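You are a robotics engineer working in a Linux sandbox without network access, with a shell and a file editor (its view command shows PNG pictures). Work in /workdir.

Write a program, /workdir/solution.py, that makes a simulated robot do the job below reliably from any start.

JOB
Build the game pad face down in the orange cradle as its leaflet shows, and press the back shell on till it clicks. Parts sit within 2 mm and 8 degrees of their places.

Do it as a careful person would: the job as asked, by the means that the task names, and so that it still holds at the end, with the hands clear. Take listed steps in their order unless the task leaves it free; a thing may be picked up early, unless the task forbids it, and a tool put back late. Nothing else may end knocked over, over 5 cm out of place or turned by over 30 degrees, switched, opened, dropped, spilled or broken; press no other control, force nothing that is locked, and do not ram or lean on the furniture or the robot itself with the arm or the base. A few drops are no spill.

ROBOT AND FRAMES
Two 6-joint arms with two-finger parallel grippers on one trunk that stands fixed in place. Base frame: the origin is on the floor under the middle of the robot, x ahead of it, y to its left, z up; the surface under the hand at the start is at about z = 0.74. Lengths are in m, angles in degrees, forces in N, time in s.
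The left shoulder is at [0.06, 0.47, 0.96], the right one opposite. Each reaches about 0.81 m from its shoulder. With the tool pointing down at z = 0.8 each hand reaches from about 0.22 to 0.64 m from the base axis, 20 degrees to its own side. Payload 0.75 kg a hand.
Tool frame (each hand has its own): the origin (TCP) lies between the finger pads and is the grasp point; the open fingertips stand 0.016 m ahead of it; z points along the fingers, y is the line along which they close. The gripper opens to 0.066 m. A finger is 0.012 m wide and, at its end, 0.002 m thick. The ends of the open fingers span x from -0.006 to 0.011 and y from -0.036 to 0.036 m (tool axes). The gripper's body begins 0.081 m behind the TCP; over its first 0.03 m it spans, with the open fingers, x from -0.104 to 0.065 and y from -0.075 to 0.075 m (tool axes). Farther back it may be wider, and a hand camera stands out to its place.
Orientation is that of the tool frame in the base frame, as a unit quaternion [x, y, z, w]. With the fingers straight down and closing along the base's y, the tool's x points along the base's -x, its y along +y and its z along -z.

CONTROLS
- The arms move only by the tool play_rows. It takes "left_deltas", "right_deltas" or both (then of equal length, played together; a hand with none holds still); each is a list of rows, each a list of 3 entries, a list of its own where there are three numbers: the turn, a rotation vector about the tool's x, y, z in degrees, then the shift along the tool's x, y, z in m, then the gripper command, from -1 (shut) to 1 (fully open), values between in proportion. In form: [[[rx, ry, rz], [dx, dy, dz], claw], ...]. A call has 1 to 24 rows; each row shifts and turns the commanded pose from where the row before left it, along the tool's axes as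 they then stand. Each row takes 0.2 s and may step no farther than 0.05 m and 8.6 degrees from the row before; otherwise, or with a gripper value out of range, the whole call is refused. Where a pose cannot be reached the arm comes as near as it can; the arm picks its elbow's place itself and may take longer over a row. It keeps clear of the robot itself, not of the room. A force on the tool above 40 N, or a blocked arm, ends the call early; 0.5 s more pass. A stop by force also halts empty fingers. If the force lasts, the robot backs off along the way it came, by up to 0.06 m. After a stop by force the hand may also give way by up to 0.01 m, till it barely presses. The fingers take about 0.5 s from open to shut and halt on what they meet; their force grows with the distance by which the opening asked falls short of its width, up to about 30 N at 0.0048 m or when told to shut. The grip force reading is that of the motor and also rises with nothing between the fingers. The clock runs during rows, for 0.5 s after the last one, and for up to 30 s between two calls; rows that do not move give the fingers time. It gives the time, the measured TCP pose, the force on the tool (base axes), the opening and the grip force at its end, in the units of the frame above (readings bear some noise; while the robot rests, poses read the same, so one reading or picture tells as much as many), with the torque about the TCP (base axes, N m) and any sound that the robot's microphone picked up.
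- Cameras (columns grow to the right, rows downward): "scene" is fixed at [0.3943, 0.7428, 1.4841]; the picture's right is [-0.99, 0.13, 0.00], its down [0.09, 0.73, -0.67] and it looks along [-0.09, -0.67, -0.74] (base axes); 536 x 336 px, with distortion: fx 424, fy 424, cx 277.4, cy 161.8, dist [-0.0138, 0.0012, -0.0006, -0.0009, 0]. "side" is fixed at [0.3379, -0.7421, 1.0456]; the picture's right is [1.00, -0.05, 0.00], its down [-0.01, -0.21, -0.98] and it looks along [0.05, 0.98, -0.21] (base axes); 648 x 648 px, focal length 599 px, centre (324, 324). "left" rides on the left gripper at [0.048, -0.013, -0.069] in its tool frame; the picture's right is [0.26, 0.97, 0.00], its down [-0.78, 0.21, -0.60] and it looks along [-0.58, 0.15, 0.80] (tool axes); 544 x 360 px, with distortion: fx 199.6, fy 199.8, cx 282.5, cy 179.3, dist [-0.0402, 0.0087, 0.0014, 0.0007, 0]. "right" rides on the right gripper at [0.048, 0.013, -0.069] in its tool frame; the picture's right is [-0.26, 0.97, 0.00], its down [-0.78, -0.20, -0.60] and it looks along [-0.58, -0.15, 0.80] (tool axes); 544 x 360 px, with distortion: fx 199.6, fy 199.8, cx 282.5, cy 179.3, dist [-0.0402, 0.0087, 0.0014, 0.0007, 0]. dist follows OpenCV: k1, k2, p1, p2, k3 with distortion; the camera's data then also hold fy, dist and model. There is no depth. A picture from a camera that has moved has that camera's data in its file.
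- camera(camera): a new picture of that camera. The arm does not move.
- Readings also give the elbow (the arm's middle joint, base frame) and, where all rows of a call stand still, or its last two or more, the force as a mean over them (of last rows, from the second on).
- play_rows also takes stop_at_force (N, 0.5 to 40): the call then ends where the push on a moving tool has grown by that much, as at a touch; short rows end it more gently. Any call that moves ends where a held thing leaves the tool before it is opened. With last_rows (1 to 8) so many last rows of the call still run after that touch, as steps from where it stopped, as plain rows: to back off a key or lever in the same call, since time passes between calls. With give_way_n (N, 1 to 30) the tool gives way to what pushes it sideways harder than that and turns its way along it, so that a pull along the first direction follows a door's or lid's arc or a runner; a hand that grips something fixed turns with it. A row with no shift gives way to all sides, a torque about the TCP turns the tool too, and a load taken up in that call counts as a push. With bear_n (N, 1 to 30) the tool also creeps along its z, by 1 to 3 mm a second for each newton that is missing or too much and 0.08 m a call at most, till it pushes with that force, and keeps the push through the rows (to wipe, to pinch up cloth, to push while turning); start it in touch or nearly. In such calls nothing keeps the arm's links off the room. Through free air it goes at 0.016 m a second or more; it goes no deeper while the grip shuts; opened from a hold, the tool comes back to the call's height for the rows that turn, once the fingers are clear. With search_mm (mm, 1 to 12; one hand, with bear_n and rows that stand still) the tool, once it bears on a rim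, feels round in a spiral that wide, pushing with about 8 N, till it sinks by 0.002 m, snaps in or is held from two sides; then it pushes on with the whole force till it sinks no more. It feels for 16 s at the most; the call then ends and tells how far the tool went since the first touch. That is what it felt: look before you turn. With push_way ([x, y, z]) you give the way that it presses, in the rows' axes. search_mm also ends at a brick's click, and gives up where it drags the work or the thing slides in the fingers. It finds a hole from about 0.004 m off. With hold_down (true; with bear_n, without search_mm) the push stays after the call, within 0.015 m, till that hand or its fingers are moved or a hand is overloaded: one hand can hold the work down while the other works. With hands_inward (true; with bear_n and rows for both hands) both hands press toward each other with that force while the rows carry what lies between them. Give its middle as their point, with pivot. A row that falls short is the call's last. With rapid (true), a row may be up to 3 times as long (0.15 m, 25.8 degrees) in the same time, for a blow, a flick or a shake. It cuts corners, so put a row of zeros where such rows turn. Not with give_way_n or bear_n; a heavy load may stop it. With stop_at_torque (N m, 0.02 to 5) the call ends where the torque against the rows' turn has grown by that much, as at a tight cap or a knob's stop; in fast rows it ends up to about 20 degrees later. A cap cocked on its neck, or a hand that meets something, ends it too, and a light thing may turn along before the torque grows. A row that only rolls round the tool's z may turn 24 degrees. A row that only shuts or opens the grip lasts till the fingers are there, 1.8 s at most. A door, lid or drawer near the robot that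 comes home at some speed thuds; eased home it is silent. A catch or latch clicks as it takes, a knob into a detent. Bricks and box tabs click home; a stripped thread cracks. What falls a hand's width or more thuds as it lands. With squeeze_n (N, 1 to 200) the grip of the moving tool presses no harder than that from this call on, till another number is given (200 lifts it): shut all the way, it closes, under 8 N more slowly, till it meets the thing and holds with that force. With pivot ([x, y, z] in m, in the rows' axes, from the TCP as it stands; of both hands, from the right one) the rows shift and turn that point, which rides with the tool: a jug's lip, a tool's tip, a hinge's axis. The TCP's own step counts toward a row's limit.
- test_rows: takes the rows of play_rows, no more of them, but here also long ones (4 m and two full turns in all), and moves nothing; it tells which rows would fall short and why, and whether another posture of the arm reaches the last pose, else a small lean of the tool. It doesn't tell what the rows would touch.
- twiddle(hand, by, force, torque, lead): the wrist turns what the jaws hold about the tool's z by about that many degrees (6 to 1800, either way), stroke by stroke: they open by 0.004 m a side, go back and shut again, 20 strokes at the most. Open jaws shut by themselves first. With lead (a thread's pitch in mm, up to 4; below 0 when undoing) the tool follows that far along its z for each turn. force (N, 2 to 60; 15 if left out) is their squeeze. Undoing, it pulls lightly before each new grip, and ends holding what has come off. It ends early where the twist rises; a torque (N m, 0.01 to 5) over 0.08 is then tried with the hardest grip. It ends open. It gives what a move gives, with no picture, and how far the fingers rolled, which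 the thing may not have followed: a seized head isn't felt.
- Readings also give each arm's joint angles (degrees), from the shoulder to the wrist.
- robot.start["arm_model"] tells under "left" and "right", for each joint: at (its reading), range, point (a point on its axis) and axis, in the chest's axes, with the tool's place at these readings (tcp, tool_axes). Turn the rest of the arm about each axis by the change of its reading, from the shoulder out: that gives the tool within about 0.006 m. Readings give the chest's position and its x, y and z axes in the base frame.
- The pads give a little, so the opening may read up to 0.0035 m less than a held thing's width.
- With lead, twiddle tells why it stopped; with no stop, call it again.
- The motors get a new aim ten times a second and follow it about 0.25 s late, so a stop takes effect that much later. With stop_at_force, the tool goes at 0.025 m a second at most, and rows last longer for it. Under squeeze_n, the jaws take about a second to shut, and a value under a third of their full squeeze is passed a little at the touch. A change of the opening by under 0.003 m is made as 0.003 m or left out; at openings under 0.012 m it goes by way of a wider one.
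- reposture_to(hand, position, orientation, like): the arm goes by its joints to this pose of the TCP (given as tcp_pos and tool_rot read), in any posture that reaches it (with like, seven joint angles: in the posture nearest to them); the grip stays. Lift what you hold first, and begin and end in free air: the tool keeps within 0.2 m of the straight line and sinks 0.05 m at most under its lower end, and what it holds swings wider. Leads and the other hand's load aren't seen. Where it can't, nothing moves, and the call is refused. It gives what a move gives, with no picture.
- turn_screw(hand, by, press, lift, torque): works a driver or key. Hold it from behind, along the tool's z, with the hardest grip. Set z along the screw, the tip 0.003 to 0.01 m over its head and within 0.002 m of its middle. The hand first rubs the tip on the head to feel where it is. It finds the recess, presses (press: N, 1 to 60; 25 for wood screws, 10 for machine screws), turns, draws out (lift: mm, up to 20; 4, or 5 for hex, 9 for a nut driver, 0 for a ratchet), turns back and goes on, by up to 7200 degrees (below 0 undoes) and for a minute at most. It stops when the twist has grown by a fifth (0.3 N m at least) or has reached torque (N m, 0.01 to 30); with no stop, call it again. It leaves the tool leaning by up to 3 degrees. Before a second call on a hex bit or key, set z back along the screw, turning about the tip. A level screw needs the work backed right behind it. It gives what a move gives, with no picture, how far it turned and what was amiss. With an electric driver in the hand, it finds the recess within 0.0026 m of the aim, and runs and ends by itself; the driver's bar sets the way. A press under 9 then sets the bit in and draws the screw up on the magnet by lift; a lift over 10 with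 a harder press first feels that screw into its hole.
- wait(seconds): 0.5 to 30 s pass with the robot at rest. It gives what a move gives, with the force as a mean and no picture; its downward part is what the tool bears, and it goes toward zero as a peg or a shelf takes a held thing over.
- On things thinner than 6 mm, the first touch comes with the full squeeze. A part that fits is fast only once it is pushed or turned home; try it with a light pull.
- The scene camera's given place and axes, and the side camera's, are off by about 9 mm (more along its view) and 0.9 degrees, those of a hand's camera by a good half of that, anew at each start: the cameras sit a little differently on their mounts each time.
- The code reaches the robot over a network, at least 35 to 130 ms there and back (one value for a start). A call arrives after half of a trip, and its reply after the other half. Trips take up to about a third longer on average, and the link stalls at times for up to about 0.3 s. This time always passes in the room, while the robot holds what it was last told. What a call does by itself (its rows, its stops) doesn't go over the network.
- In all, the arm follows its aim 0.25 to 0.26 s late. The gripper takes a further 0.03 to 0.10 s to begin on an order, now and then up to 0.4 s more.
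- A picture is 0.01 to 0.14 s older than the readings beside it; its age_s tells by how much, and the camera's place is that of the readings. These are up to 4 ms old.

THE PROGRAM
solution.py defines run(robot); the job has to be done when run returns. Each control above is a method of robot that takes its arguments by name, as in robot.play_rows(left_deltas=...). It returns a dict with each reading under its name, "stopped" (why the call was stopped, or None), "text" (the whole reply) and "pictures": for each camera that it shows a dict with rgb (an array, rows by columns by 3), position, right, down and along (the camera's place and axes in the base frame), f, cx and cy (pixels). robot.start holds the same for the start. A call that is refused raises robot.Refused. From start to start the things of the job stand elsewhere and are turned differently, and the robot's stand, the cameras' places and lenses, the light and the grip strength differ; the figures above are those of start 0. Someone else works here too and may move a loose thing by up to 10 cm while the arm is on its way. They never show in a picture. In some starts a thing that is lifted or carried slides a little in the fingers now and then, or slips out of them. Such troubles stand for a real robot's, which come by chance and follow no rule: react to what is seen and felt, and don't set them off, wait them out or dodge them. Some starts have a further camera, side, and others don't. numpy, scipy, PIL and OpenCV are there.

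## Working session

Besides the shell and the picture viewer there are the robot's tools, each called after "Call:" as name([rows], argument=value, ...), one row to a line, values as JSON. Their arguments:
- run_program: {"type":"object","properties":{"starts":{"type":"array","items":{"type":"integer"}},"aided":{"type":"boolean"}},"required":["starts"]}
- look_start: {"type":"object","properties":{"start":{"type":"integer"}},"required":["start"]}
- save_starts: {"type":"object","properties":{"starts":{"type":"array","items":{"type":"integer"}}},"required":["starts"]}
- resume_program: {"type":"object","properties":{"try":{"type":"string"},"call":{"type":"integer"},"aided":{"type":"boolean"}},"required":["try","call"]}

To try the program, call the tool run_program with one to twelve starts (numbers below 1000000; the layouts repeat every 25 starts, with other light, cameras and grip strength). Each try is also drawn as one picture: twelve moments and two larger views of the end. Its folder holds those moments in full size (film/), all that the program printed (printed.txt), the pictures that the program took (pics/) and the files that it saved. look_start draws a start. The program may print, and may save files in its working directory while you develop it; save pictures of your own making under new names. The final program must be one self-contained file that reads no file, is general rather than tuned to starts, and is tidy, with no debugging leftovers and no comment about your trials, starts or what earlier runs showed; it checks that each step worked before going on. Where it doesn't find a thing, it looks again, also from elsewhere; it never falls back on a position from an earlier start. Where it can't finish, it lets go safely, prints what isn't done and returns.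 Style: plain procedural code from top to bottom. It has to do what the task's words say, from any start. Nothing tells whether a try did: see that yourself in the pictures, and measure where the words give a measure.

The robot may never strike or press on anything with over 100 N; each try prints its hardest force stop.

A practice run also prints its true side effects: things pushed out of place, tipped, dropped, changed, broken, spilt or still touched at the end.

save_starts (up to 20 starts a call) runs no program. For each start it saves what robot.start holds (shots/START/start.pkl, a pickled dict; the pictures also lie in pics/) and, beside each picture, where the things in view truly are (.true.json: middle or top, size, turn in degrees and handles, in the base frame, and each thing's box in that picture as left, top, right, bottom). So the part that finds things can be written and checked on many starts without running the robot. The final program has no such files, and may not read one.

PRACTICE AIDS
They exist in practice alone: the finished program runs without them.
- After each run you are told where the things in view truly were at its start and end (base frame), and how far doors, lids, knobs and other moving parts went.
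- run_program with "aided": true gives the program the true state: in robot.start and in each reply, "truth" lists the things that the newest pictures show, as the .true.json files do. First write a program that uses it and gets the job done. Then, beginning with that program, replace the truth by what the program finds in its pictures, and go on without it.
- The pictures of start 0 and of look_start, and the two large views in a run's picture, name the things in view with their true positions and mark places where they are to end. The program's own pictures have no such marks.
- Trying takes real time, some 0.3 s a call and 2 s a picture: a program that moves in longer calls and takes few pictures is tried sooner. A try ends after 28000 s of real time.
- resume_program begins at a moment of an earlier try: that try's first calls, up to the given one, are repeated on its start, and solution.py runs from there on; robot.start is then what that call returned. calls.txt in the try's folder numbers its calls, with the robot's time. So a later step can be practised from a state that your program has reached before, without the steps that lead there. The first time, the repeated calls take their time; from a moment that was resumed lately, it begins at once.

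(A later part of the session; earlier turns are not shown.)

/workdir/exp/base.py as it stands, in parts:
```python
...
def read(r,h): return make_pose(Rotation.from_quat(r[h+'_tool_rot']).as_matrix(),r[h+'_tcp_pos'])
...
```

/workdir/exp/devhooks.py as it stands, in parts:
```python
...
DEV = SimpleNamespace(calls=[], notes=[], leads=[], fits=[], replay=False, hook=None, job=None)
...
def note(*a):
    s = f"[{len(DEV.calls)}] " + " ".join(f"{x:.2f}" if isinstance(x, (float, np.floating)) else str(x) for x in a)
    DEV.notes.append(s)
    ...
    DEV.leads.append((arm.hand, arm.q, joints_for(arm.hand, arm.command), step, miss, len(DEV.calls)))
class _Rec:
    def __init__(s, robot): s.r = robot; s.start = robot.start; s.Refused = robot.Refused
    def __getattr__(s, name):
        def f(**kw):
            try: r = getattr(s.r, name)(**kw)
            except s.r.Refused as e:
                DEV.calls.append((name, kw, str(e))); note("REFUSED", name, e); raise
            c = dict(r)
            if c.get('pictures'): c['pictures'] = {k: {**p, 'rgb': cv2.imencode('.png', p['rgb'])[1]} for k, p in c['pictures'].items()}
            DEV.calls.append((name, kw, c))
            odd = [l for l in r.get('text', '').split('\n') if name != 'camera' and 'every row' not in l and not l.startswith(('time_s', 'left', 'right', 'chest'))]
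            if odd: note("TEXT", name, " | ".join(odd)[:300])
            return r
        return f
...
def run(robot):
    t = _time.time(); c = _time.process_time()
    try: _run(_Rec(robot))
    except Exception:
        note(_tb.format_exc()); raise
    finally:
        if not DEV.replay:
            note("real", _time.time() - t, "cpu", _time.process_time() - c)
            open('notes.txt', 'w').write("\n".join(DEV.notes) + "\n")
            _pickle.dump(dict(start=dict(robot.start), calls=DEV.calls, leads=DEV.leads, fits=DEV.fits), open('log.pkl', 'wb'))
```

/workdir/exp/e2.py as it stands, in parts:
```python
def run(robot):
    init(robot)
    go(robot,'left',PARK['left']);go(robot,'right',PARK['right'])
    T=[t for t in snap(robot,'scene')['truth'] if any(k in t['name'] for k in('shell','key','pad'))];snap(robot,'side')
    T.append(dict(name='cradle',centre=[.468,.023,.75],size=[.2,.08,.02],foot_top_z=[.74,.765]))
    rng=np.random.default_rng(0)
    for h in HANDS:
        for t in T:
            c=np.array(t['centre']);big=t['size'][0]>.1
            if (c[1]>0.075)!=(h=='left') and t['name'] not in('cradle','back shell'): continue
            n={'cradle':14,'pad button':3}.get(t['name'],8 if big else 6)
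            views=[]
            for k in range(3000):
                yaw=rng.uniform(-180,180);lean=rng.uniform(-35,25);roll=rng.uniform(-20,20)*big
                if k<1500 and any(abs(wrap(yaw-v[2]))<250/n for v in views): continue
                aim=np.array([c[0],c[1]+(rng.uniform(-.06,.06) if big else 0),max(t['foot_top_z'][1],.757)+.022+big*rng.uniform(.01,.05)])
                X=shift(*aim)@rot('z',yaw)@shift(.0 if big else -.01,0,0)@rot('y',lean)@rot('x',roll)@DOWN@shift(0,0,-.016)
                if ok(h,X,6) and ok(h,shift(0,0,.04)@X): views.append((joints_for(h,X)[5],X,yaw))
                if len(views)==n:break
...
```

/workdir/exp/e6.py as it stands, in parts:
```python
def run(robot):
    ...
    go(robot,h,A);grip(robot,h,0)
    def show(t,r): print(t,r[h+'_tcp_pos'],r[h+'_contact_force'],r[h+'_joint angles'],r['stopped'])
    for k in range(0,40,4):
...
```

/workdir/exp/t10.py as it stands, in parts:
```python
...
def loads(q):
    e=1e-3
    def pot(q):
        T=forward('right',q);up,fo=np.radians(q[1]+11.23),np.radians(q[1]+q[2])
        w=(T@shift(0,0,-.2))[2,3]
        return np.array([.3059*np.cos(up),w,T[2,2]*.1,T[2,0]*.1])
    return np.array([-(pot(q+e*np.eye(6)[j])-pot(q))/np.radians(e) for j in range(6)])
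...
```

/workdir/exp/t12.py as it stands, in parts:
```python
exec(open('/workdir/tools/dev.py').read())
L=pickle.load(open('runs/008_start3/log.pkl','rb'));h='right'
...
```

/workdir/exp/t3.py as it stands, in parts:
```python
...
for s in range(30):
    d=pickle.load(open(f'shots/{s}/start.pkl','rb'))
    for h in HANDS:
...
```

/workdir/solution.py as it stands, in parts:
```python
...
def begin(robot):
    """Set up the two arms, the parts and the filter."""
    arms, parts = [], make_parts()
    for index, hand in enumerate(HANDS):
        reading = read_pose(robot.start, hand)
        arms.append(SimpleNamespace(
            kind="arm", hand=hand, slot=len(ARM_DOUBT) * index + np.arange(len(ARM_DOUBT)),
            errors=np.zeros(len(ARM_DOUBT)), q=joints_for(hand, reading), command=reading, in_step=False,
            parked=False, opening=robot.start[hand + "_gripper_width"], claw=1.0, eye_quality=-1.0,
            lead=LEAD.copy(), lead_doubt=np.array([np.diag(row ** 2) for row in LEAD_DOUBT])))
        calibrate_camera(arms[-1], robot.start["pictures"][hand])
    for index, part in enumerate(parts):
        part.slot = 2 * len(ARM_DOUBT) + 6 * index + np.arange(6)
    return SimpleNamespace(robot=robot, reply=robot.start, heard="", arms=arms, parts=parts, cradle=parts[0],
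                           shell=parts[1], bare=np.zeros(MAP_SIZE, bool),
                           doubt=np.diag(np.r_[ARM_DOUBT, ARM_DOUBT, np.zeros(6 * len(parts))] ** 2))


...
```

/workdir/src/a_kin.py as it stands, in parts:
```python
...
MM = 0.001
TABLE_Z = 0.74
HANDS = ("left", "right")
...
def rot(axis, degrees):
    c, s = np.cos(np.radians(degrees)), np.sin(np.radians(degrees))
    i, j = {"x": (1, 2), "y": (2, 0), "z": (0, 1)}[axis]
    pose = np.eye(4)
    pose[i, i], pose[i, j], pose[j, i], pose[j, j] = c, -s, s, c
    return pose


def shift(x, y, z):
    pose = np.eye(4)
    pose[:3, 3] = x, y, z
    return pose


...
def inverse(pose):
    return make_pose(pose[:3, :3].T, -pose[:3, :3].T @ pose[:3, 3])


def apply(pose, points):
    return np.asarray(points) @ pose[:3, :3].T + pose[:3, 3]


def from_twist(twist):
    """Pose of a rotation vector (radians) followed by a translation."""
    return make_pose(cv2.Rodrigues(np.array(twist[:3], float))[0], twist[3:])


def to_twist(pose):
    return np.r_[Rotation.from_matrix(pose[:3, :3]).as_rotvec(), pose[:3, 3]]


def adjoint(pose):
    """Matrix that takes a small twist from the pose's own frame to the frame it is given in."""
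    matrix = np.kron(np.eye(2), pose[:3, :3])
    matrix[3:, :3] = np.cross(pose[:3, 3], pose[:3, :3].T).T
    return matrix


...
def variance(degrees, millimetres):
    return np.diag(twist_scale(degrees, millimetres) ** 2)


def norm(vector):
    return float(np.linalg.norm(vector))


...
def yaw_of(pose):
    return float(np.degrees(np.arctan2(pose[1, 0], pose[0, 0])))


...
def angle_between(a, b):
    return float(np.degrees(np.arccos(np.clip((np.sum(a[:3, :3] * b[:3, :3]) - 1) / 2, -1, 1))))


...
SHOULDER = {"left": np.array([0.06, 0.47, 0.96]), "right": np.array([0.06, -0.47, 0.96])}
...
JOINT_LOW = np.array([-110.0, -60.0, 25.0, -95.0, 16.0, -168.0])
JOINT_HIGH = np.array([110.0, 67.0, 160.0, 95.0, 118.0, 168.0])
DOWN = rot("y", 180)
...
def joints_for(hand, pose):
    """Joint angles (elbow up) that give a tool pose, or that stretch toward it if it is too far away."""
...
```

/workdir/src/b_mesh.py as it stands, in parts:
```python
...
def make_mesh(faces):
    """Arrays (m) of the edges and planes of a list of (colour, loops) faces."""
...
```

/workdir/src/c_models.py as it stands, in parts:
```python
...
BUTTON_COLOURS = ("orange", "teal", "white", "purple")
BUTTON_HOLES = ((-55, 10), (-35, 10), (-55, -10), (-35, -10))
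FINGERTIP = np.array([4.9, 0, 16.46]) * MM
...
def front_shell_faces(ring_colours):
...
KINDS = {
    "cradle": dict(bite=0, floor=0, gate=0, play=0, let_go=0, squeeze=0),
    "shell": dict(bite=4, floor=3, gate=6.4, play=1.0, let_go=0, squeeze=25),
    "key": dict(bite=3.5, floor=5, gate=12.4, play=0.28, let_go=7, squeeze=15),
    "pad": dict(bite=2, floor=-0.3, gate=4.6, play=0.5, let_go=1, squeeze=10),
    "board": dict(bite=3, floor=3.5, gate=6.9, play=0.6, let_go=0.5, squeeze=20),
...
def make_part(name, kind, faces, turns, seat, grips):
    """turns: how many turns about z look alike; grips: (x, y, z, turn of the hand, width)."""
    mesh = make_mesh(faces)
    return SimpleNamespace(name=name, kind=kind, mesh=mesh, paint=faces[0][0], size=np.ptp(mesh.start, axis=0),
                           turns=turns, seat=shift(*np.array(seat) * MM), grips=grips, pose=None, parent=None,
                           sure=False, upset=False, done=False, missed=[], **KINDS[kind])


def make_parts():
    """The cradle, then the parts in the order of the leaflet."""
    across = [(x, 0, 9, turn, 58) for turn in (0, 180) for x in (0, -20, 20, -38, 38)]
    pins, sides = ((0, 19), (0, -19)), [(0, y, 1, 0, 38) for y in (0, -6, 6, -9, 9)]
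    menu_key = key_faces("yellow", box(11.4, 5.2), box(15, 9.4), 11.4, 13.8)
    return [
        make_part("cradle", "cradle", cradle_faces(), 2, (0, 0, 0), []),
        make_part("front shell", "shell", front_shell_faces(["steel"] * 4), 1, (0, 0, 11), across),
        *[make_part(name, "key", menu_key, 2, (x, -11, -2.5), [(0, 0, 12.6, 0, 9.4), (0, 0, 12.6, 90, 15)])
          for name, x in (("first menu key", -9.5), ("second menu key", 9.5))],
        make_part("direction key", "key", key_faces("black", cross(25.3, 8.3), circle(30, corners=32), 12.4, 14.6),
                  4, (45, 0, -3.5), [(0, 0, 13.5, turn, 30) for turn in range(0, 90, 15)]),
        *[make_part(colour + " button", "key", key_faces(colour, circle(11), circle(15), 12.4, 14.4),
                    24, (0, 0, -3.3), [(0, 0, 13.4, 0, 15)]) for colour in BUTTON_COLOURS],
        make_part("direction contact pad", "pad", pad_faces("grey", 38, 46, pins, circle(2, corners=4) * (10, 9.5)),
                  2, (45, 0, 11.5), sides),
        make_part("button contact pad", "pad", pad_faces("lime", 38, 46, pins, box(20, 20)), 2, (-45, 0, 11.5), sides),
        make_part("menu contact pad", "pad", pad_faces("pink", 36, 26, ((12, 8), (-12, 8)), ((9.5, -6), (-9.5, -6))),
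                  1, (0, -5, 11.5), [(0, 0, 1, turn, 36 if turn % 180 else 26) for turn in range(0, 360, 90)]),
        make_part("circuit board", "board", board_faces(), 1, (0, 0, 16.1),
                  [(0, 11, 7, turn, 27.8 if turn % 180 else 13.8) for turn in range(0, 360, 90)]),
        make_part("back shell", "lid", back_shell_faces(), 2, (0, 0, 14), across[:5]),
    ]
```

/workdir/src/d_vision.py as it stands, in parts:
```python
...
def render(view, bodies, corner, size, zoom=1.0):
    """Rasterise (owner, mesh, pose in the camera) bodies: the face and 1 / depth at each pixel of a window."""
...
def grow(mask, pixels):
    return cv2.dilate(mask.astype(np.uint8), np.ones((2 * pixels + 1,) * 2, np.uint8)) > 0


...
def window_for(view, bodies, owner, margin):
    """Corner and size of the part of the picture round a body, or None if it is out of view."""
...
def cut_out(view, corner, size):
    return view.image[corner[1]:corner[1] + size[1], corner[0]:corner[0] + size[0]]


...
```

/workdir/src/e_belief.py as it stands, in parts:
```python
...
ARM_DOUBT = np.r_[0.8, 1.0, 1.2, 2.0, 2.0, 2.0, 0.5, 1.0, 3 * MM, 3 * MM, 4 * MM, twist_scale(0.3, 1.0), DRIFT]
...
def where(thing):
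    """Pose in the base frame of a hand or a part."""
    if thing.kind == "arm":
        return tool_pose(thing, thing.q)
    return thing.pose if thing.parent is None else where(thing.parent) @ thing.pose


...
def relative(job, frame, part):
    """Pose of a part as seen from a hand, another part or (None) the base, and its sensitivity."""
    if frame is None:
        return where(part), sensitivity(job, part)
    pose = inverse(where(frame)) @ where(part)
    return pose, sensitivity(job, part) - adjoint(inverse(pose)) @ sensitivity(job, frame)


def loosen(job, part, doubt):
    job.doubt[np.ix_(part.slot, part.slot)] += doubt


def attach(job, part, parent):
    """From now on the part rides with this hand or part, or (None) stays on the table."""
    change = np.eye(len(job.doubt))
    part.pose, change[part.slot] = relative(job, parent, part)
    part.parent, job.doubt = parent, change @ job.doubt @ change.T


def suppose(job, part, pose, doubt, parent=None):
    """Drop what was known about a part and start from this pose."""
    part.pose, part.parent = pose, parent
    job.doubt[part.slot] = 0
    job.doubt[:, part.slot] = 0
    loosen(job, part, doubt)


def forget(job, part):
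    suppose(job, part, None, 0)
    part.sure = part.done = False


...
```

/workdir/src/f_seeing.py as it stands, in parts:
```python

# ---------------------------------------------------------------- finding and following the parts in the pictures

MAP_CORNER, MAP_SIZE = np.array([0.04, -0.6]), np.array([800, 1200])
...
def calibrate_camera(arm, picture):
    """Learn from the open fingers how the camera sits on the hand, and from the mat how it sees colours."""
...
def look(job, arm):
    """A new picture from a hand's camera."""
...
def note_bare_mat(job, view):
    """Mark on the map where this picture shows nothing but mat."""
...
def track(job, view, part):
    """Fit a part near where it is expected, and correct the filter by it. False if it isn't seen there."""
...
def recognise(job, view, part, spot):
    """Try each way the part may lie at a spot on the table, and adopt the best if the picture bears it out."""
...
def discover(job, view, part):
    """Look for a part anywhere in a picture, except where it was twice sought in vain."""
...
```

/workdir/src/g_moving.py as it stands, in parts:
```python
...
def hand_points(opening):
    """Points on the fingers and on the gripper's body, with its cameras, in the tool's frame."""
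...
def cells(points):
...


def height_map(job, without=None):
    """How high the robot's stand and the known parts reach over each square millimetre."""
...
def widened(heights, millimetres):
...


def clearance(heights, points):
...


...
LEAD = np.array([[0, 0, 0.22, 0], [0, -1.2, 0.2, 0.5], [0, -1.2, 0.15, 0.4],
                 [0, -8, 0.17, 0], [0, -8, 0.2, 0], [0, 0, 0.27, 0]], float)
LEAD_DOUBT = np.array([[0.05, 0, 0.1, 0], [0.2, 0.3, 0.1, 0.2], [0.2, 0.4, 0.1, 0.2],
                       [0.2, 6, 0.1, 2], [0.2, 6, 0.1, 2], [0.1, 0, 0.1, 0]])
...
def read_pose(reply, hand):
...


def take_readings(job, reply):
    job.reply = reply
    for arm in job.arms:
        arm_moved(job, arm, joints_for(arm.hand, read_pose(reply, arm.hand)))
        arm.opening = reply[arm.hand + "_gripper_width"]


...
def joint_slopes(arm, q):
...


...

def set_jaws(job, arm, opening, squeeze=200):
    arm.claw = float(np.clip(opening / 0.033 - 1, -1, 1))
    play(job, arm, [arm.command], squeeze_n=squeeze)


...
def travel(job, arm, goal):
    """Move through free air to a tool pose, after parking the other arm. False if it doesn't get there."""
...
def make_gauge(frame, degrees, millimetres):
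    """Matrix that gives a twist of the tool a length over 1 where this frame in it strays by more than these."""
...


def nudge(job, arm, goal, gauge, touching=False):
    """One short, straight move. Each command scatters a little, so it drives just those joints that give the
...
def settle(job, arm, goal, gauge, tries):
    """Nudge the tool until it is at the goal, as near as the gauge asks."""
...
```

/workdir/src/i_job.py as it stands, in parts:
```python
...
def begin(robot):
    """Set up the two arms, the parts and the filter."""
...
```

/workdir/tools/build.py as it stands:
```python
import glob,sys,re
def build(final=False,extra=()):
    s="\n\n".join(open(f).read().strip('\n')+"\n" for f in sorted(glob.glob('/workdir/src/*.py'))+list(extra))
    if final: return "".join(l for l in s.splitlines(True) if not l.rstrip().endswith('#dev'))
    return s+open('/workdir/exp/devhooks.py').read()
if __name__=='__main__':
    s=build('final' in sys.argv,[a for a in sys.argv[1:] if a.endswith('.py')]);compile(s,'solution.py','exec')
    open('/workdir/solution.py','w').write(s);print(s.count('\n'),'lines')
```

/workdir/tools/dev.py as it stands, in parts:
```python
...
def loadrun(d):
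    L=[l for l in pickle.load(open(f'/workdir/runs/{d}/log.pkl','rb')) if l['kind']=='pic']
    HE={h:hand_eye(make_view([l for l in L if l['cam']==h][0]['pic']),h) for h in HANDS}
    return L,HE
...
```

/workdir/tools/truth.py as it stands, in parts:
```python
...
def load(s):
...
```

```bash
cd /workdir && cat > src/h_plan.py <<'EOF'

# ---------------------------------------------------------------- choosing a hand and a grasp

LEANS = (0, 10, -10, 19, -19, 27, -27, 34, -34, 40, -40, 46, -46)


def tip_height(pose):
    """Height of the lower corner of the fingertips."""
    return float(apply(pose, [FINGERTIP * (0, 0, 1), FINGERTIP * (2, 0, 1)])[:, 2].min())


def grasps_of(part):
    """Ways to hold a part: the tool's pose in the part's frame, the width gripped, and how awkward it is."""
    grasps = []
    for (x, y, z, turn, width), lean in product(part.grips, LEANS):
        pose = (shift(x * MM, y * MM, z * MM) @ rot("z", turn) @ rot("y", lean) @ DOWN
                @ shift(*((0, 0, part.bite * MM) - FINGERTIP)))
        opening = min(width + 10, 66) * MM
        grasps.append(SimpleNamespace(
            pose=shift(0, 0, max(0, part.floor * MM - tip_height(pose))) @ pose, width=width * MM, opening=opening,
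            points=hand_points(opening), cost=(lean / 28) ** 2 + (x / 35) ** 2 + (y / 20) ** 2))
    return grasps


def obstacles(job, part):
    """Height maps: of what is known, of that with a margin, and of a heap on all that isn't seen to be bare mat."""
    known = height_map(job, part)
    unknown = ~job.bare & (widened(height_map(job), 5) < TABLE_Z + MM)
    depth = cv2.distanceTransform(np.uint8(unknown), cv2.DIST_L2, 3)
    return widened(known, 1), widened(known, 4), widened(TABLE_Z + np.minimum(2 * MM * depth, 0.2), 4)


def strain(arm, pose, points, maps):
    """How near a tool pose comes to the arm's limits and to obstacles; infinite if it can't be taken."""
    q = joints_for(arm.hand, pose)
    room = np.minimum(np.minimum(q, q - arm.errors[:6]) - JOINT_LOW, JOINT_HIGH - q + arm.errors[:6])
    if room.min() < 0:
        return np.inf
    hard, near, heap = (-clearance(heights, apply(pose, points)) - 2 * MM for heights in maps)
    if hard > 0:
        return np.inf
    return float(np.maximum(0, 1 - room / (10, 10, 35, 50, 25, 15)) ** 2 @ (1, 1, 5, 1, 2, 1)
                 + np.clip(near / 0.004, 0, 2) + np.clip(heap / 0.01, 0, 3))


def alike_turns(part):
    return [rot("z", turn) for turn in np.arange(part.turns) * 360 / part.turns]


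def strains_at(job, part, pose, grasps, maps):
    """Strain of each arm, with each grasp, at each of the part's equivalent turns."""
    turned = [pose @ turn for turn in alike_turns(part)]
    return np.array([[[strain(arm, at @ grasp.pose, grasp.points, maps) for at in turned] for grasp in grasps]
                     for arm in job.arms])


def base_of(job, part):
    return job.cradle if part is job.shell else job.shell


def free_spots(job, part, yaws):
    """Poses on the bare mat with room for a part and the fingers round it."""
    others = height_map(job, part) > TABLE_Z + MM
    own = grow(height_map(job) > TABLE_Z + MM, 8) & ~grow(others, 8) & (part.kind in ("shell", "lid", "key"))
    free = cv2.morphologyEx(np.uint8(job.bare | own & (part.parent is None)), cv2.MORPH_CLOSE, np.ones((3, 3), np.uint8))
    room = cv2.distanceTransform(free & ~others, cv2.DIST_L2, 3) * MM
    spine = np.outer(np.linspace(-0.5, 0.5, 9), (abs(part.size[0] - part.size[1]), 0, 0))
    spots = [shift(x, y, TABLE_Z) @ rot("z", yaw)
             for x, y, yaw in product(np.arange(0.24, 0.58, 0.012), np.arange(-0.3, 0.3, 0.012), yaws)]
    return [spot for spot in spots if room[cells(apply(spot, spine))].min() > part.size[1] / 2 + 0.013]


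def make_plan(job, part):
    """The hand and grasp that take a part to its seat or, if no one grasp does that well, to a spot in between."""
    grasps, maps, start = grasps_of(part), obstacles(job, part), where(part)
    seat = where(base_of(job, part)) @ part.seat
    awkward = np.array([grasp.cost for grasp in grasps])
    taking = strains_at(job, part, start, grasps, maps)
    for index in zip(*np.nonzero(taking < np.inf)):
        arm, pose = job.arms[index[0]], start @ rot("z", index[2] * 360 / part.turns) @ grasps[index[1]].pose
        taking[index] += 0.3 * arm.parked + 0.5 * np.sqrt(angle_between(where(arm), pose) / 180)
    first, last = taking.min(axis=2) + awkward, strains_at(job, part, seat, grasps, maps).min(axis=2)
    best, best_spot = first + last, None
    if best.min() > first.min() + (last + awkward).min() + 4:
        shoulders = [SHOULDER[HANDS[np.argmin(costs.min(axis=1))]][:2] for costs in (first, last + awkward)]
        yaws = [yaw_of(seat)] if part.turns > 2 else [yaw_of(seat) + extra for extra in (0, 45, -45, 90)]
        tried = []
        for spot in sorted(free_spots(job, part, yaws), key=lambda spot: 0.1 * norm(spot[:2, 3] - start[:2, 3])
                           + max(abs(norm(spot[:2, 3] - shoulder) - 0.5) for shoulder in shoulders)):
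            if len(tried) < 16 and all(norm(spot[:3, 3] - other[:3, 3]) > 0.035 or angle_between(spot, other) > 1
                                       for other in tried):
                tried.append(spot)
                between = strains_at(job, part, spot, grasps, maps).min(axis=2)
                costs = first + between + (between + last + awkward).min() + 3
                if costs.min() < best.min():
                    best, best_spot = costs, spot
    if best.min() == np.inf:
        return None
    hand, choice = np.unravel_index(best.argmin(), best.shape)
    grasp, turn = grasps[choice], alike_turns(part)[taking[hand, choice].argmin()]
    note("plan", part.name, HANDS[hand], part.grips[choice // len(LEANS)], "lean", LEANS[choice % len(LEANS)], "cost", best.min(), "spot", None if best_spot is None else best_spot[:2, 3], "q", joints_for(HANDS[hand], start @ turn @ grasp.pose).round())  #dev
    return SimpleNamespace(arm=job.arms[hand], grasp=turn @ grasp.pose, width=grasp.width, opening=grasp.opening,
                           spot=best_spot, cost=best.min())

EOF
sed -i 's/pins, sides = ((0, 19), (0, -19)), \[(0, y, 1, 0, 38)/pins, sides = ((0, 19), (0, -19)), [(0, y, 1, 90, 38)/; s/"pad": dict(bite=2, floor=-0.3/"pad": dict(bite=2.5, floor=-1.5/' src/c_models.py
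cat > tools/off.py <<'EOF'
import sys,pickle,time,json,glob
sys.path.insert(0,'/workdir/tools')
import build as _b, truth as _t
_src=_b.build();open('/tmp/sol.py','w').write(_src)
exec(compile(_src,'/tmp/sol.py','exec'))
DEV.replay=True
def overlay(view,bodies,owner=None,margin=20,gam=.7):
    c,s=window_for(view,bodies,owner,margin) if owner is not None else (np.zeros(2,int),view.size)
    z=4 if s.max()<150 else 2 if s.max()<400 else 1
    d=render(view,bodies,c,s,z);im=np.clip(cut_out(view,c,s),0,255)
    im=cv2.resize((255*(im/255)**gam).astype('u1'),None,fx=z,fy=z,interpolation=cv2.INTER_CUBIC)
    n=d.normal[d.face];pa=d.paint[d.face];e=np.zeros(d.face.shape,bool)
    e[1:]|=(np.abs(n[1:]-n[:-1]).sum(2)>.62)|(pa[1:]!=pa[:-1])|(np.abs(d.near[1:]-d.near[:-1])>.3);e[:,1:]|=(np.abs(n[:,1:]-n[:,:-1]).sum(2)>.62)|(pa[:,1:]!=pa[:,:-1])|(np.abs(d.near[:,1:]-d.near[:,:-1])>.3)
    im[e]=im[e]*.45+np.array([255,0,0])*.55
    return im[:,:,::-1].copy()
def sheet(ims,out,cols,w,labels=None):
    h=int(w*np.median([i.shape[0]/i.shape[1] for i in ims]));o=[]
    for n,i in enumerate(ims):
        k=min(w/i.shape[1],h/i.shape[0]);i=cv2.resize(i,None,fx=k,fy=k,interpolation=cv2.INTER_AREA if k<1 else cv2.INTER_LINEAR)[:h,:w]
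        o.append(np.pad(i,((0,h-i.shape[0]),(0,w-i.shape[1]),(0,0))))
        if labels: cv2.putText(o[-1],str(labels[n]),(2,12),0,.42,(0,255,255),1)
    while len(o)%cols:o.append(o[0]*0)
    cv2.imwrite(out,np.vstack([np.hstack(o[i:i+cols]) for i in range(0,len(o),cols)]))
class Stop(BaseException): pass
class Replay:
    class Refused(Exception): pass
    def __init__(s,d,upto=10**9):
        s.L=pickle.load(open(glob.glob(f'/workdir/runs/{d}*/log.pkl')[0] if '_' not in d else f'/workdir/runs/{d}/log.pkl','rb'));s.start=s.L['start'];s.i=0;s.upto=upto
        DEV.calls.clear();DEV.notes.clear();DEV.fits.clear();DEV.leads.clear()
    def __getattr__(s,name):
        def f(**kw):
            if s.i>=min(s.upto,len(s.L['calls'])): raise Stop('end')
            n,k,r=s.L['calls'][s.i];s.i+=1
            if n!=name: raise Stop(f'diverged at {s.i}: {n} vs {name}')
            if isinstance(r,str): raise s.Refused(r)
            r=dict(r)
            if r.get('pictures'): r['pictures']={k:{**p,'rgb':cv2.imdecode(p['rgb'],1)} for k,p in r['pictures'].items()}
            return r
        return f
def replay(d,upto=10**9):
    try: run(Replay(d,upto))
    except Stop as e:
        if 'end' not in str(e): print(e)
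    return DEV.job
EOF
cat > exp/t13.py <<'EOF'
exec(open('/workdir/tools/off.py').read())
# planner on all layouts with true poses; cradle from the start pictures
N={'front shell':'front shell','direction key':'direction key','circuit board':'pad circuit board','back shell':'back shell'}
for s in range(int(sys.argv[1]),int(sys.argv[2])):
    st=pickle.load(open(f'shots/{s}/start.pkl','rb'))
    rb=SimpleNamespace(start=st,camera=lambda camera:st);job=begin(rb);T=_t.load(s);job.bare[:]=True
    for p in job.parts[1:]:
        n=N.get(p.name,'menu key' if 'menu key' in p.name else 'pad button' if p.name.endswith('button') else p.name)
        t=next((t for t in T if isinstance(t,dict) and t.get('name')==n),None)
        if t is None: continue
        T.remove(t);suppose(job,p,shift(*t['centre'][:2],t['foot_top_z'][0])@rot('z',t['yaw']),variance((.1,.1,.5),(.5,.5,.1)))
    for arm in job.arms[::-1]:
        v=look(job,arm)
        for p in(job.shell,job.parts[-1]): track(job,v,p)
        if job.cradle.pose is None: discover(job,v,job.cradle)
    if job.cradle.pose is None: print(s,'no cradle');continue
    if yaw_of(job.cradle.pose)>0: job.cradle.pose=job.cradle.pose@rot('z',180)
    for p,(x,y) in zip(job.parts[5:9],BUTTON_HOLES): p.seat[:2,3]=x*MM,y*MM
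    out=[];t0=time.time()
    for p in job.parts[1:]:
        if p.pose is None: out.append('?');continue
        o=''
        for k in range(3):
            pl=make_plan(job,p)
            if pl is None: o+='NONE';break
            w=DEV.notes[-1].split();o+=f"{pl.arm.hand[0]}{w[w.index('lean')+1]}:{pl.cost:.0f}"
            if pl.spot is None: break
            p.pose=pl.spot;o+='>'
        p.pose=where(base_of(job,p))@p.seat;out.append(o)
    print(s,job.cradle.pose[:2,3].round(2),round(yaw_of(job.cradle.pose)),' '.join(out),f'{time.time()-t0:.0f}s')
EOF
export OMP_NUM_THREADS=1 OPENBLAS_NUM_THREADS=1; python exp/t13.py 0 13 > /tmp/o1 2>&1 & python exp/t13.py 13 25 > /tmp/o2 2>&1; wait; cat /tmp/o1 /tmp/o2
```

```text
0 [0.46 0.04] -90 l10:1 NONE NONE l27:2 NONE NONE NONE NONE l27:1 l10:0 NONE l-19:1 l-19:1 2s
1 [ 0.46 -0.06] -90 r19:1 NONE NONE l0:5>r-10:2 NONE NONE NONE NONE r10:2 r-19:1 r0:1 r10:1 r10:0 4s
2 [ 0.46 -0.07] -90 r19:1 NONE NONE r-40:5 NONE NONE NONE NONE r-19:2 r10:1 r-10:1 r-10:1 r-10:0 2s
3 [0.51 0.04] -90 l19:1 NONE NONE r-40:6 NONE NONE NONE NONE l40:3 l10:1 l-27:2 l-27:2 l19:1 2s
4 [ 0.51 -0.07] -90 l0:4>r19:1 NONE NONE r27:3 NONE NONE NONE NONE r-40:4 r-27:2 r-19:1 r-19:2 r19:1 3s
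5 [0.51 0.04] -90 l19:2 NONE NONE l34:3 NONE NONE NONE NONE l34:3 l10:0 l-27:2 l-27:2 l34:3 2s
6 [ 0.46 -0.08] -90 l-40:3 NONE NONE r34:5 NONE NONE NONE NONE r-10:0 r-10:1 r0:1 r-10:1 r0:0 1s
7 [ 0.46 -0.16] -90 l0:3>r0:0 NONE NONE r10:2 NONE NONE NONE NONE r0:0 r0:0 NONE r10:1 r0:0 3s
8 [0.46 0.04] -90 l10:1 NONE NONE l19:3 NONE NONE NONE NONE l27:1 l0:0 NONE l19:1 l-19:1 2s
9 [ 0.46 -0.07] -90 l34:2 NONE NONE l-10:5>r10:2 NONE NONE NONE NONE l0:3>r0:0 l27:2 r-10:1 r-10:1 r10:0 4s
10 [0.46 0.04] -90 l10:1 NONE NONE l19:3 NONE NONE NONE NONE l27:1 l0:0 l-10:1 l-19:1 l19:1 1s
11 [ 0.46 -0.07] -90 r19:1 NONE NONE r34:3 NONE NONE NONE NONE l0:3>r0:0 r10:1 NONE r-10:1 r-10:0 2s
12 [0.46 0.03] -90 l10:1 NONE NONE r-27:4 NONE NONE NONE NONE l27:1 l0:0 l0:3 l-19:1 l19:1 1s
13 [0.46 0.04] -90 l10:1 NONE NONE l19:3 NONE NONE NONE NONE l27:1 l0:0 l-10:1 l-19:1 l19:1 1s
14 [ 0.46 -0.07] -90 r10:0 NONE NONE l0:5>r-10:2 NONE NONE NONE NONE l0:3>r0:0 r-19:1 NONE r-10:1 r10:0 4s
15 no cradle
16 no cradle
17 [ 0.46 -0.07] -90 r0:1 NONE NONE r-27:3 NONE NONE NONE NONE l0:3>r0:0 r10:1 NONE r-10:1 r10:0 2s
18 [ 0.46 -0.02] -90 l19:1 NONE NONE l-34:6 NONE NONE NONE NONE l0:4>r0:0 l10:1 l0:4>r-19:1 r-27:1 r19:1 4s
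19 no cradle
20 [ 0.51 -0.02] -90 r27:2 NONE NONE r-46:7 NONE NONE NONE NONE l0:4>r19:1 l27:1 NONE r-34:3 r27:2 2s
21 [ 0.51 -0.07] -90 l0:4>r19:1 NONE NONE r-19:2 NONE NONE NONE NONE l0:4>r10:0 r27:2 NONE r-19:2 r19:1 3s
22 [ 0.46 -0.11] -90 r0:0 NONE NONE r-27:4 NONE NONE NONE NONE r-27:2 r0:0 r0:1 r0:1 r0:0 1s
23 [ 0.51 -0.02] -90 l0:5>r27:2 NONE NONE l0:6>r19:3 NONE NONE NONE NONE l0:4>r19:1 l27:1 NONE r-34:3 r27:2 5s
24 [ 0.51 -0.06] -90 r19:1 NONE NONE l-19:5>r10:2 NONE NONE NONE NONE l0:3>r10:0 r-27:2 NONE r19:2 r19:1 5s
```

```bash
cd /workdir && python - <<'EOF'
s=open('src/h_plan.py').read()
s=s.replace('''        opening = min(width + 10, 66) * MM
        grasps.append(SimpleNamespace(
            pose=shift(0, 0, max(0, part.floor * MM - tip_height(pose))) @ pose, width=width * MM, opening=opening,
            points=hand_points(opening), cost=(lean / 28) ** 2 + (x / 35) ** 2 + (y / 20) ** 2))
''','''        grasps.append(SimpleNamespace(pose=shift(0, 0, max(0, part.floor * MM - tip_height(pose))) @ pose,
                                      width=width * MM, cost=(lean / 28) ** 2 + (x / 35) ** 2 + (y / 20) ** 2))
''')
s=s.replace('''def strains_at(job, part, pose, grasps, maps):''','''def strains_at(job, part, pose, grasps, gape, maps):''')
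s=s.replace('''    return np.array([[[strain(arm, at @ grasp.pose, grasp.points, maps) for at in turned] for grasp in grasps]
''','''    points = {width: hand_points(min(width + gape, WIDEST)) for width in {grasp.width for grasp in grasps}}
    return np.array([[[strain(arm, at @ grasp.pose, points[grasp.width], maps) for at in turned] for grasp in grasps]
''')
s=s.replace("seat = where(base_of(job, part)) @ part.seat\n","seat = where(base_of(job, part)) @ shift(0, 0, part.let_go * MM) @ part.seat\n")
s=s.replace("start, grasps, maps)","start, grasps, TAKING_GAPE, maps)").replace("seat, grasps, maps)","seat, grasps, LEAVING_GAPE, maps)").replace("spot, grasps, maps)","spot, grasps, TAKING_GAPE, maps)")
s=s.replace("40, -40, 46, -46)\n","40, -40, 46, -46)\nWIDEST, TAKING_GAPE, LEAVING_GAPE = 0.066, 0.009, 0.005\n")
open('src/h_plan.py','w').write(s)
s=open('src/c_models.py').read()
a=s.index('        make_part("menu contact pad"');b=s.index('        make_part("circuit board"');c=s.index('        make_part("direction contact pad"')
s=s[:c]+s[a:b]+s[c:a]+s[b:]
open('src/c_models.py','w').write(s)
EOF
cat > src/i_job.py <<'EOF'

# ---------------------------------------------------------------- looking round

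# Where a hand looks from: x, y toward its own side, z, and how far the tool leans back.
FIRST_ROUND = ((0.33, 0.15, 1.0, 15), (0.40, 0.2, 1.0, 12), (0.46, 0.15, 1.0, 2))
CLOSER_ROUND = ((0.52, 0.3, 0.94, -8), (0.40, 0.32, 0.93, 8), (0.28, 0.3, 0.93, 12), (0.27, 0.08, 0.92, 8),
                (0.35, 0.08, 0.92, 5), (0.42, 0.1, 0.92, 0), (0.5, 0.12, 0.92, -12))


def survey_from(job, arm, x, y, z, lean):
    side = np.sign(SHOULDER[arm.hand][1])
    arm.claw = 1.0
    travel(job, arm, shift(x, y * side, z) @ rot("y", lean) @ rot("z", -15 * side) @ DOWN)
    view = look(job, arm)
    for part in sorted(job.parts, key=lambda part: (part.pose is None, -part.size.prod())):
        if part.pose is None:
            discover(job, view, part)
        elif not part.done:
            track(job, view, part)
    note_bare_mat(job, view)


def search(job, part):
    """Look over the table from more and more places until the part is found."""
    for spots, arm in product((FIRST_ROUND, CLOSER_ROUND), sorted(job.arms, key=lambda arm: arm.parked)):
        for spot in spots:
            if part.pose is None:
                survey_from(job, arm, *spot)
    return part.pose is not None


def spot_under(part):
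    pose = where(part)
    return shift(*pose[:2, 3], TABLE_Z) @ rot("z", yaw_of(pose))


def inspect(job, arm, part):
    """Look closely at a loose part. If it isn't where it was, seek it in the rest of the picture."""
    view, spot = look(job, arm), spot_under(part)
    if not (part.sure and track(job, view, part) or recognise(job, view, part, spot)):
        part.missed.append(spot[:2, 3])
        forget(job, part)
        discover(job, view, part)
    return part.pose is not None


# ---------------------------------------------------------------- picking up

def hover_over(job, part):
    """Bring a hand over a part, with the part in plain view there. Gives the plan for taking it, or None."""
    arm = None
    for _ in range(5):
        plan = make_plan(job, part)
        if plan is None:
            return None
        hover = where(part) @ plan.grasp @ shift(0, 0, -0.04)
        if (plan.arm is arm and part.sure and angle_between(hover, where(arm)) < 12
                and norm(hover[:3, 3] - where(arm)[:3, 3]) < 0.02):
            return plan
        arm = plan.arm
        arm.claw = claw_for(max(plan.width + TAKING_GAPE, 0.04))
        if not travel(job, arm, hover) or not inspect(job, arm, part):
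            return None
    return None


def close_on(job, plan, part):
    """Shut the fingers on a part. False, with the fingers open again, if they don't hold it."""
    arm = plan.arm
    set_jaws(job, arm, 0, part.squeeze)
    note("closed", arm.opening * 1e3, "of", plan.width * 1e3, "force", job.reply[arm.hand + "_gripper_force"], job.reply[arm.hand + "_contact_force"])  #dev
    if not -0.0045 < arm.opening - plan.width < 0.002:
        set_jaws(job, arm, plan.width + TAKING_GAPE)
        return False
    planned = inverse(plan.grasp)
    slip = to_twist(shift(*-FINGERTIP) @ relative(job, arm, part)[0] @ plan.grasp @ shift(*FINGERTIP))
    held = shift(*FINGERTIP) @ from_twist(slip * (1, 1, 0, 1, 0, 1)) @ shift(*-FINGERTIP) @ planned
    suppose(job, part, held, grip_doubt(held, (2, 2, 1.5), (0.7, 0.2, 0.6)), arm)
    return True


def grip_doubt(held, degrees, millimetres):
    """Covariance of a held part's pose, from how it may turn and slide between the fingertips."""
    change = adjoint(inverse(held) @ shift(*FINGERTIP - (0, 0, 0.002)))
    return change @ variance(degrees, millimetres) @ change.T


def pick_up(job, part):
    """Take hold of a part. Gives the plan by which it is held, or None."""
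    plan = hover_over(job, part)
    if plan is None:
        return None
    arm, tips = plan.arm, shift(*FINGERTIP)
    arm.claw = claw_for(plan.width + TAKING_GAPE)
    back = shift(0, 0, (part.size[2] + 0.005 - tip_height(plan.grasp)) / plan.grasp[2, 2])
    nudge(job, arm, where(part) @ plan.grasp @ back, make_gauge(tips, 1, 1))
    if not track(job, look(job, arm), part):
        part.sure = False
        return None
    goal = where(part) @ plan.grasp
    sunk = TABLE_Z + MM - tip_height(goal)
    gauge = make_gauge(tips, (0.8, 1.5, 1.5), (1.0, 0.6, 0.9) if part.kind == "key" else (1.5, 1.0, 1.0))
    settle(job, arm, shift(0, 0, max(sunk, 0)) @ goal, gauge, 6)
    if sunk > 0:
        nudge(job, arm, shift(0, 0, sunk - 0.003) @ goal, gauge, touching=True)
        note("tips over table", (tip_height(where(arm)) - TABLE_Z) * 1e3)  #dev
    if not arm.in_step or not close_on(job, plan, part):
        nudge(job, arm, where(arm) @ shift(0, 0, -0.025), make_gauge(tips, 1, 1))
        part.sure = False
        return None
    return plan


# ---------------------------------------------------------------- putting down

def watch_load(job, arm, part):
    """Look at the held part and at the assembly. False if the part is no longer in the hand."""
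    view = look(job, arm)
    for landmark in (job.cradle, job.shell):
        if landmark is job.cradle or landmark.done:
            track(job, view, landmark)
    loosen(job, part, grip_doubt(part.pose, 0.5, (0.15, 0.05, 0.15)))
    if track(job, view, part):
        return True
    loosen(job, part, grip_doubt(part.pose, (3, 8, 3), (4, 0.3, 4)))
    return track(job, view, part)


def tool_for(part, pose, height=0.0):
    """The tool pose that holds a part so many millimetres over a pose."""
    return shift(0, 0, height * MM) @ pose @ inverse(part.pose)


def easiest_turn(job, arm, part, pose):
    """Of the turns of a held part that look alike at this pose, the one that strains the arm least."""
    maps, points = obstacles(job, part), hand_points(min(arm.opening + LEAVING_GAPE, WIDEST))
    costs = [(strain(arm, tool_for(part, pose @ turn), points, maps)
              + 0.002 * norm(joints_for(arm.hand, tool_for(part, pose @ turn)) - arm.q), turn)
             for turn in alike_turns(part)]
    cost, turn = min(costs, key=lambda entry: entry[0])
    return turn if cost < np.inf else None


def load_gauge(part, play, height):
    """Gauge for a held part: within play (mm) sideways at its ends, within height (mm), and about level."""
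    half = part.size / 2 / MM
    tilts = np.minimum(np.degrees(1.2 / half[1::-1]), 2.5)
    return make_gauge(part.pose, np.r_[tilts, min(np.degrees(1.4 * play / half[0]), 4)], (play, play, height))


def line_up(job, arm, part, seat):
    """Line a held part up just over its guides and sink it into them, by the shoulder alone if that can be."""
    swing = adjoint(inverse(part.pose)) @ joint_slopes(arm, arm.q)[:, 1]
    way, gauge = swing[3:] / swing[5], load_gauge(part, part.play, 2.5)
    gauge[3:5] -= np.outer(way[:2], gauge[5]) * 2.5 / part.play
    gate = shift(0, 0, part.gate * MM) @ seat
    settle(job, arm, tool_for(part, gate @ shift(*0.003 * way)), gauge, 12)
    nudge(job, arm, tool_for(part, gate @ shift(*-0.0028 * way)), gauge, touching=True)


def height_over(part, pose):
    return float(where(part)[2, 3] - pose[2, 3]) / MM


def let_go(job, arm, part, parent):
    """Open the fingers a little and draw the hand back."""
    attach(job, part, parent)
    set_jaws(job, arm, arm.opening + LEAVING_GAPE + MM)
    nudge(job, arm, shift(0, 0, 0.015) @ where(arm) @ shift(0, 0, -0.015), make_gauge(shift(*FINGERTIP), 1, 1))


def put_down(job, arm, part, spot):
    """Set a held part down on the mat."""
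    turn = easiest_turn(job, arm, part, spot)
    spot = spot if turn is None else spot @ turn
    travel(job, arm, tool_for(part, spot, 12))
    watch_load(job, arm, part)
    nudge(job, arm, tool_for(part, spot, -1), load_gauge(part, 1, 1), touching=True)
    note("put down at", height_over(part, spot))  #dev
    let_go(job, arm, part, None)
    part.sure = False


def put_in(job, arm, part):
    """Lower a held part into its seat and let go of it there."""
    base = base_of(job, part)
    turn = easiest_turn(job, arm, part, shift(0, 0, part.let_go * MM) @ where(base) @ part.seat)
    seat = part.seat @ turn
    if part.size[0] > 0.1:
        aside = where(base)[:3, 1] * -0.045
        travel(job, arm, shift(*aside) @ tool_for(part, where(base) @ seat, part.gate + 30))
        watch_load(job, arm, part)
        nudge(job, arm, tool_for(part, where(base) @ seat, part.gate + 20), load_gauge(part, 1, 1))
    else:
        travel(job, arm, tool_for(part, where(base) @ seat, part.gate + 25))
        watch_load(job, arm, part)
    for _ in range(5):
        nudge(job, arm, tool_for(part, where(base) @ seat, part.gate + 5), load_gauge(part, 1, 1))
        watch_load(job, arm, part)
        line_up(job, arm, part, where(base) @ seat)
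        note("at gate", to_twist(inverse(where(base) @ seat) @ where(part)) * _U, job.reply[arm.hand + "_contact_force"])  #dev
        nudge(job, arm, tool_for(part, where(base) @ seat, part.let_go - 1), load_gauge(part, 1, 1), touching=True)
        note("at seat", to_twist(inverse(where(base) @ seat) @ where(part)) * _U, job.reply[arm.hand + "_contact_force"])  #dev
        loosen(job, job.shell, variance((0, 0, 0.2), (0.3, 0.3, 0)))
        watch_load(job, arm, part)
        note("seen at", to_twist(inverse(where(base) @ seat) @ where(part)) * _U)  #dev
        if height_over(part, where(base) @ seat) < (part.gate + part.let_go) / 2:
            break
    let_go(job, arm, part, base)
    suppose(job, part, seat, variance((1, 1, 1), (0.4, 0.4, 1.5)), base)
    view = look(job, arm)
    track(job, view, base)
    part.done = track(job, view, part)
    note("RESULT", part.name, part.done, to_twist(inverse(seat) @ part.pose) * _U)  #dev
    if part is job.shell:
        read_rings(job, view)


def read_rings(job, view):
    """Give each button the hole whose ring has its colour."""
    job.shell.mesh = make_mesh(front_shell_faces(BUTTON_COLOURS))
    for part in job.parts:
        if part.name.endswith("button"):
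            part.seat[:2, 3] = np.array(BUTTON_HOLES[BUTTON_COLOURS.index(part.paint)]) * MM


# ---------------------------------------------------------------- the job

def begin(robot):
    """Set up the two arms, the parts and the filter."""
    arms, parts = [], make_parts()
    for index, hand in enumerate(HANDS):
        reading = read_pose(robot.start, hand)
        arms.append(SimpleNamespace(
            kind="arm", hand=hand, slot=len(ARM_DOUBT) * index + np.arange(len(ARM_DOUBT)),
            errors=np.zeros(len(ARM_DOUBT)), q=joints_for(hand, reading), command=reading, in_step=False,
            parked=False, opening=robot.start[hand + "_gripper_width"], claw=1.0, eye_quality=-1.0,
            lead=LEAD.copy(), lead_doubt=np.array([np.diag(row ** 2) for row in LEAD_DOUBT])))
        calibrate_camera(arms[-1], robot.start["pictures"][hand])
    for index, part in enumerate(parts):
        part.slot = 2 * len(ARM_DOUBT) + 6 * index + np.arange(6)
    return SimpleNamespace(robot=robot, reply=robot.start, heard="", arms=arms, parts=parts, cradle=parts[0],
                           shell=parts[1], bare=np.zeros(MAP_SIZE, bool),
                           doubt=np.diag(np.r_[ARM_DOUBT, ARM_DOUBT, np.zeros(6 * len(parts))] ** 2))


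def install(job, part):
    """Bring one part to its seat, trying again after whatever goes wrong."""
    for _ in range(3):
        if not search(job, part):
            return False
        plan = pick_up(job, part)
        if plan and plan.spot is not None:
            put_down(job, plan.arm, part, plan.spot)
        elif plan:
            put_in(job, plan.arm, part)
            return True
    return False


def run(robot):
    job = resumed(robot)  #dev
    if job is None:  #dev
        job = begin(robot)
        DEV.job = job  #dev
        for arm, spot in product(job.arms[::-1], FIRST_ROUND):
            survey_from(job, arm, *spot)
        search(job, job.cradle)
        if yaw_of(job.cradle.pose) > 0:
            job.shell.seat = job.shell.seat @ rot("z", 180)
    for part in job.parts[1:]:
        if part.done: continue  #dev
        checkpoint(job, part)  #dev
        if not install(job, part):
            print("Not done:", part.name)
            return
EOF
python - <<'EOF'
s=open('/workdir/src/g_moving.py').read()
s=s.replace('''def set_jaws(job, arm, opening, squeeze=200):
    arm.claw = float(np.clip(opening / 0.033 - 1, -1, 1))
''','''def claw_for(opening):
    return float(np.clip(opening / 0.033 - 1, -1, 1))


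def set_jaws(job, arm, opening, squeeze=200):
    arm.claw = claw_for(opening)
''')
open('/workdir/src/g_moving.py','w').write(s)
s=open('/workdir/exp/devhooks.py').read()
s=s.replace("class _Rec:",'''RESUME = None
def checkpoint(job, part):
    note("=====", part.name, "t", job.reply["time_s"])
    if not DEV.replay:
        d = dict(vars(job)); d.pop("robot"); d["reply"] = dict(job.reply); d["bare"] = np.packbits(job.bare)
        _pickle.dump(d, open(f"ck_{job.parts.index(part) if 0 else [p.name for p in job.parts].index(part.name)}.pkl", "wb"))
def resumed(robot):
    if RESUME is None: return None
    d = _pickle.loads(RESUME); d["bare"] = np.unpackbits(d["bare"]).reshape(MAP_SIZE) > 0
    DEV.job = SimpleNamespace(robot=robot, **d)
    for p, n in zip(DEV.job.parts, make_parts()):
        for k, v in vars(n).items():
            if k in KINDS[n.kind] or k == "grips" or not hasattr(p, k) or k == "mesh" and p.kind != "shell": setattr(p, k, v)
    return DEV.job
class _Rec:''').replace("fits=DEV.fits), open","fits=DEV.fits, resume=RESUME), open")
open('/workdir/exp/devhooks.py','w').write(s)
s=open('/workdir/tools/build.py').read()
s=s.replace(";compile(s,","""
    for a in sys.argv[1:]:
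        if a.endswith('.pkl'):
            import zlib,base64,pickle,os
            b=open(a,'rb').read();s+=f"import zlib,base64\\nRESUME=zlib.decompress(base64.b64decode({base64.b64encode(zlib.compress(b))}))\\n"
            t=pickle.loads(b)['reply']['time_s'];L=[l.split() for l in open(os.path.dirname(a)+'/calls.txt') if l[0].isdigit()]
            i=min(range(len(L)),key=lambda i:abs(float(L[i][1])-t)+10*(L[i][3]=='camera'))
            while i+1<len(L) and L[i+1][3]=='camera': i+=1
            print('resume at call',L[i])
    compile(s,""")
open('/workdir/tools/build.py','w').write(s)
s=open('/workdir/tools/off.py').read()
s=s.replace("        DEV.calls.clear()","        globals()['RESUME']=s.L.get('resume')\n        DEV.calls.clear()")
open('/workdir/tools/off.py','w').write(s)
EOF
export OMP_NUM_THREADS=1 OPENBLAS_NUM_THREADS=1; python exp/t13.py 0 13 > /tmp/o1 2>&1 & python exp/t13.py 13 25 > /tmp/o2 2>&1; wait; cat /tmp/o1 /tmp/o2; python tools/build.py
```

```text
Traceback (most recent call last):
  File "/workdir/exp/t13.py", line 24, in <module>
    pl=make_plan(job,p)
  File "/tmp/sol.py", line 1213, in make_plan
    return SimpleNamespace(arm=job.arms[hand], grasp=turn @ grasp.pose, width=grasp.width, opening=grasp.opening,
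                                                                                                   ^^^^^^^^^^^^^
AttributeError: 'types.SimpleNamespace' object has no attribute 'opening'
Traceback (most recent call last):
  File "/workdir/exp/t13.py", line 24, in <module>
    pl=make_plan(job,p)
  File "/tmp/sol.py", line 1213, in make_plan
    return SimpleNamespace(arm=job.arms[hand], grasp=turn @ grasp.pose, width=grasp.width, opening=grasp.opening,
                                                                                                   ^^^^^^^^^^^^^
AttributeError: 'types.SimpleNamespace' object has no attribute 'opening'
1546 lines
```

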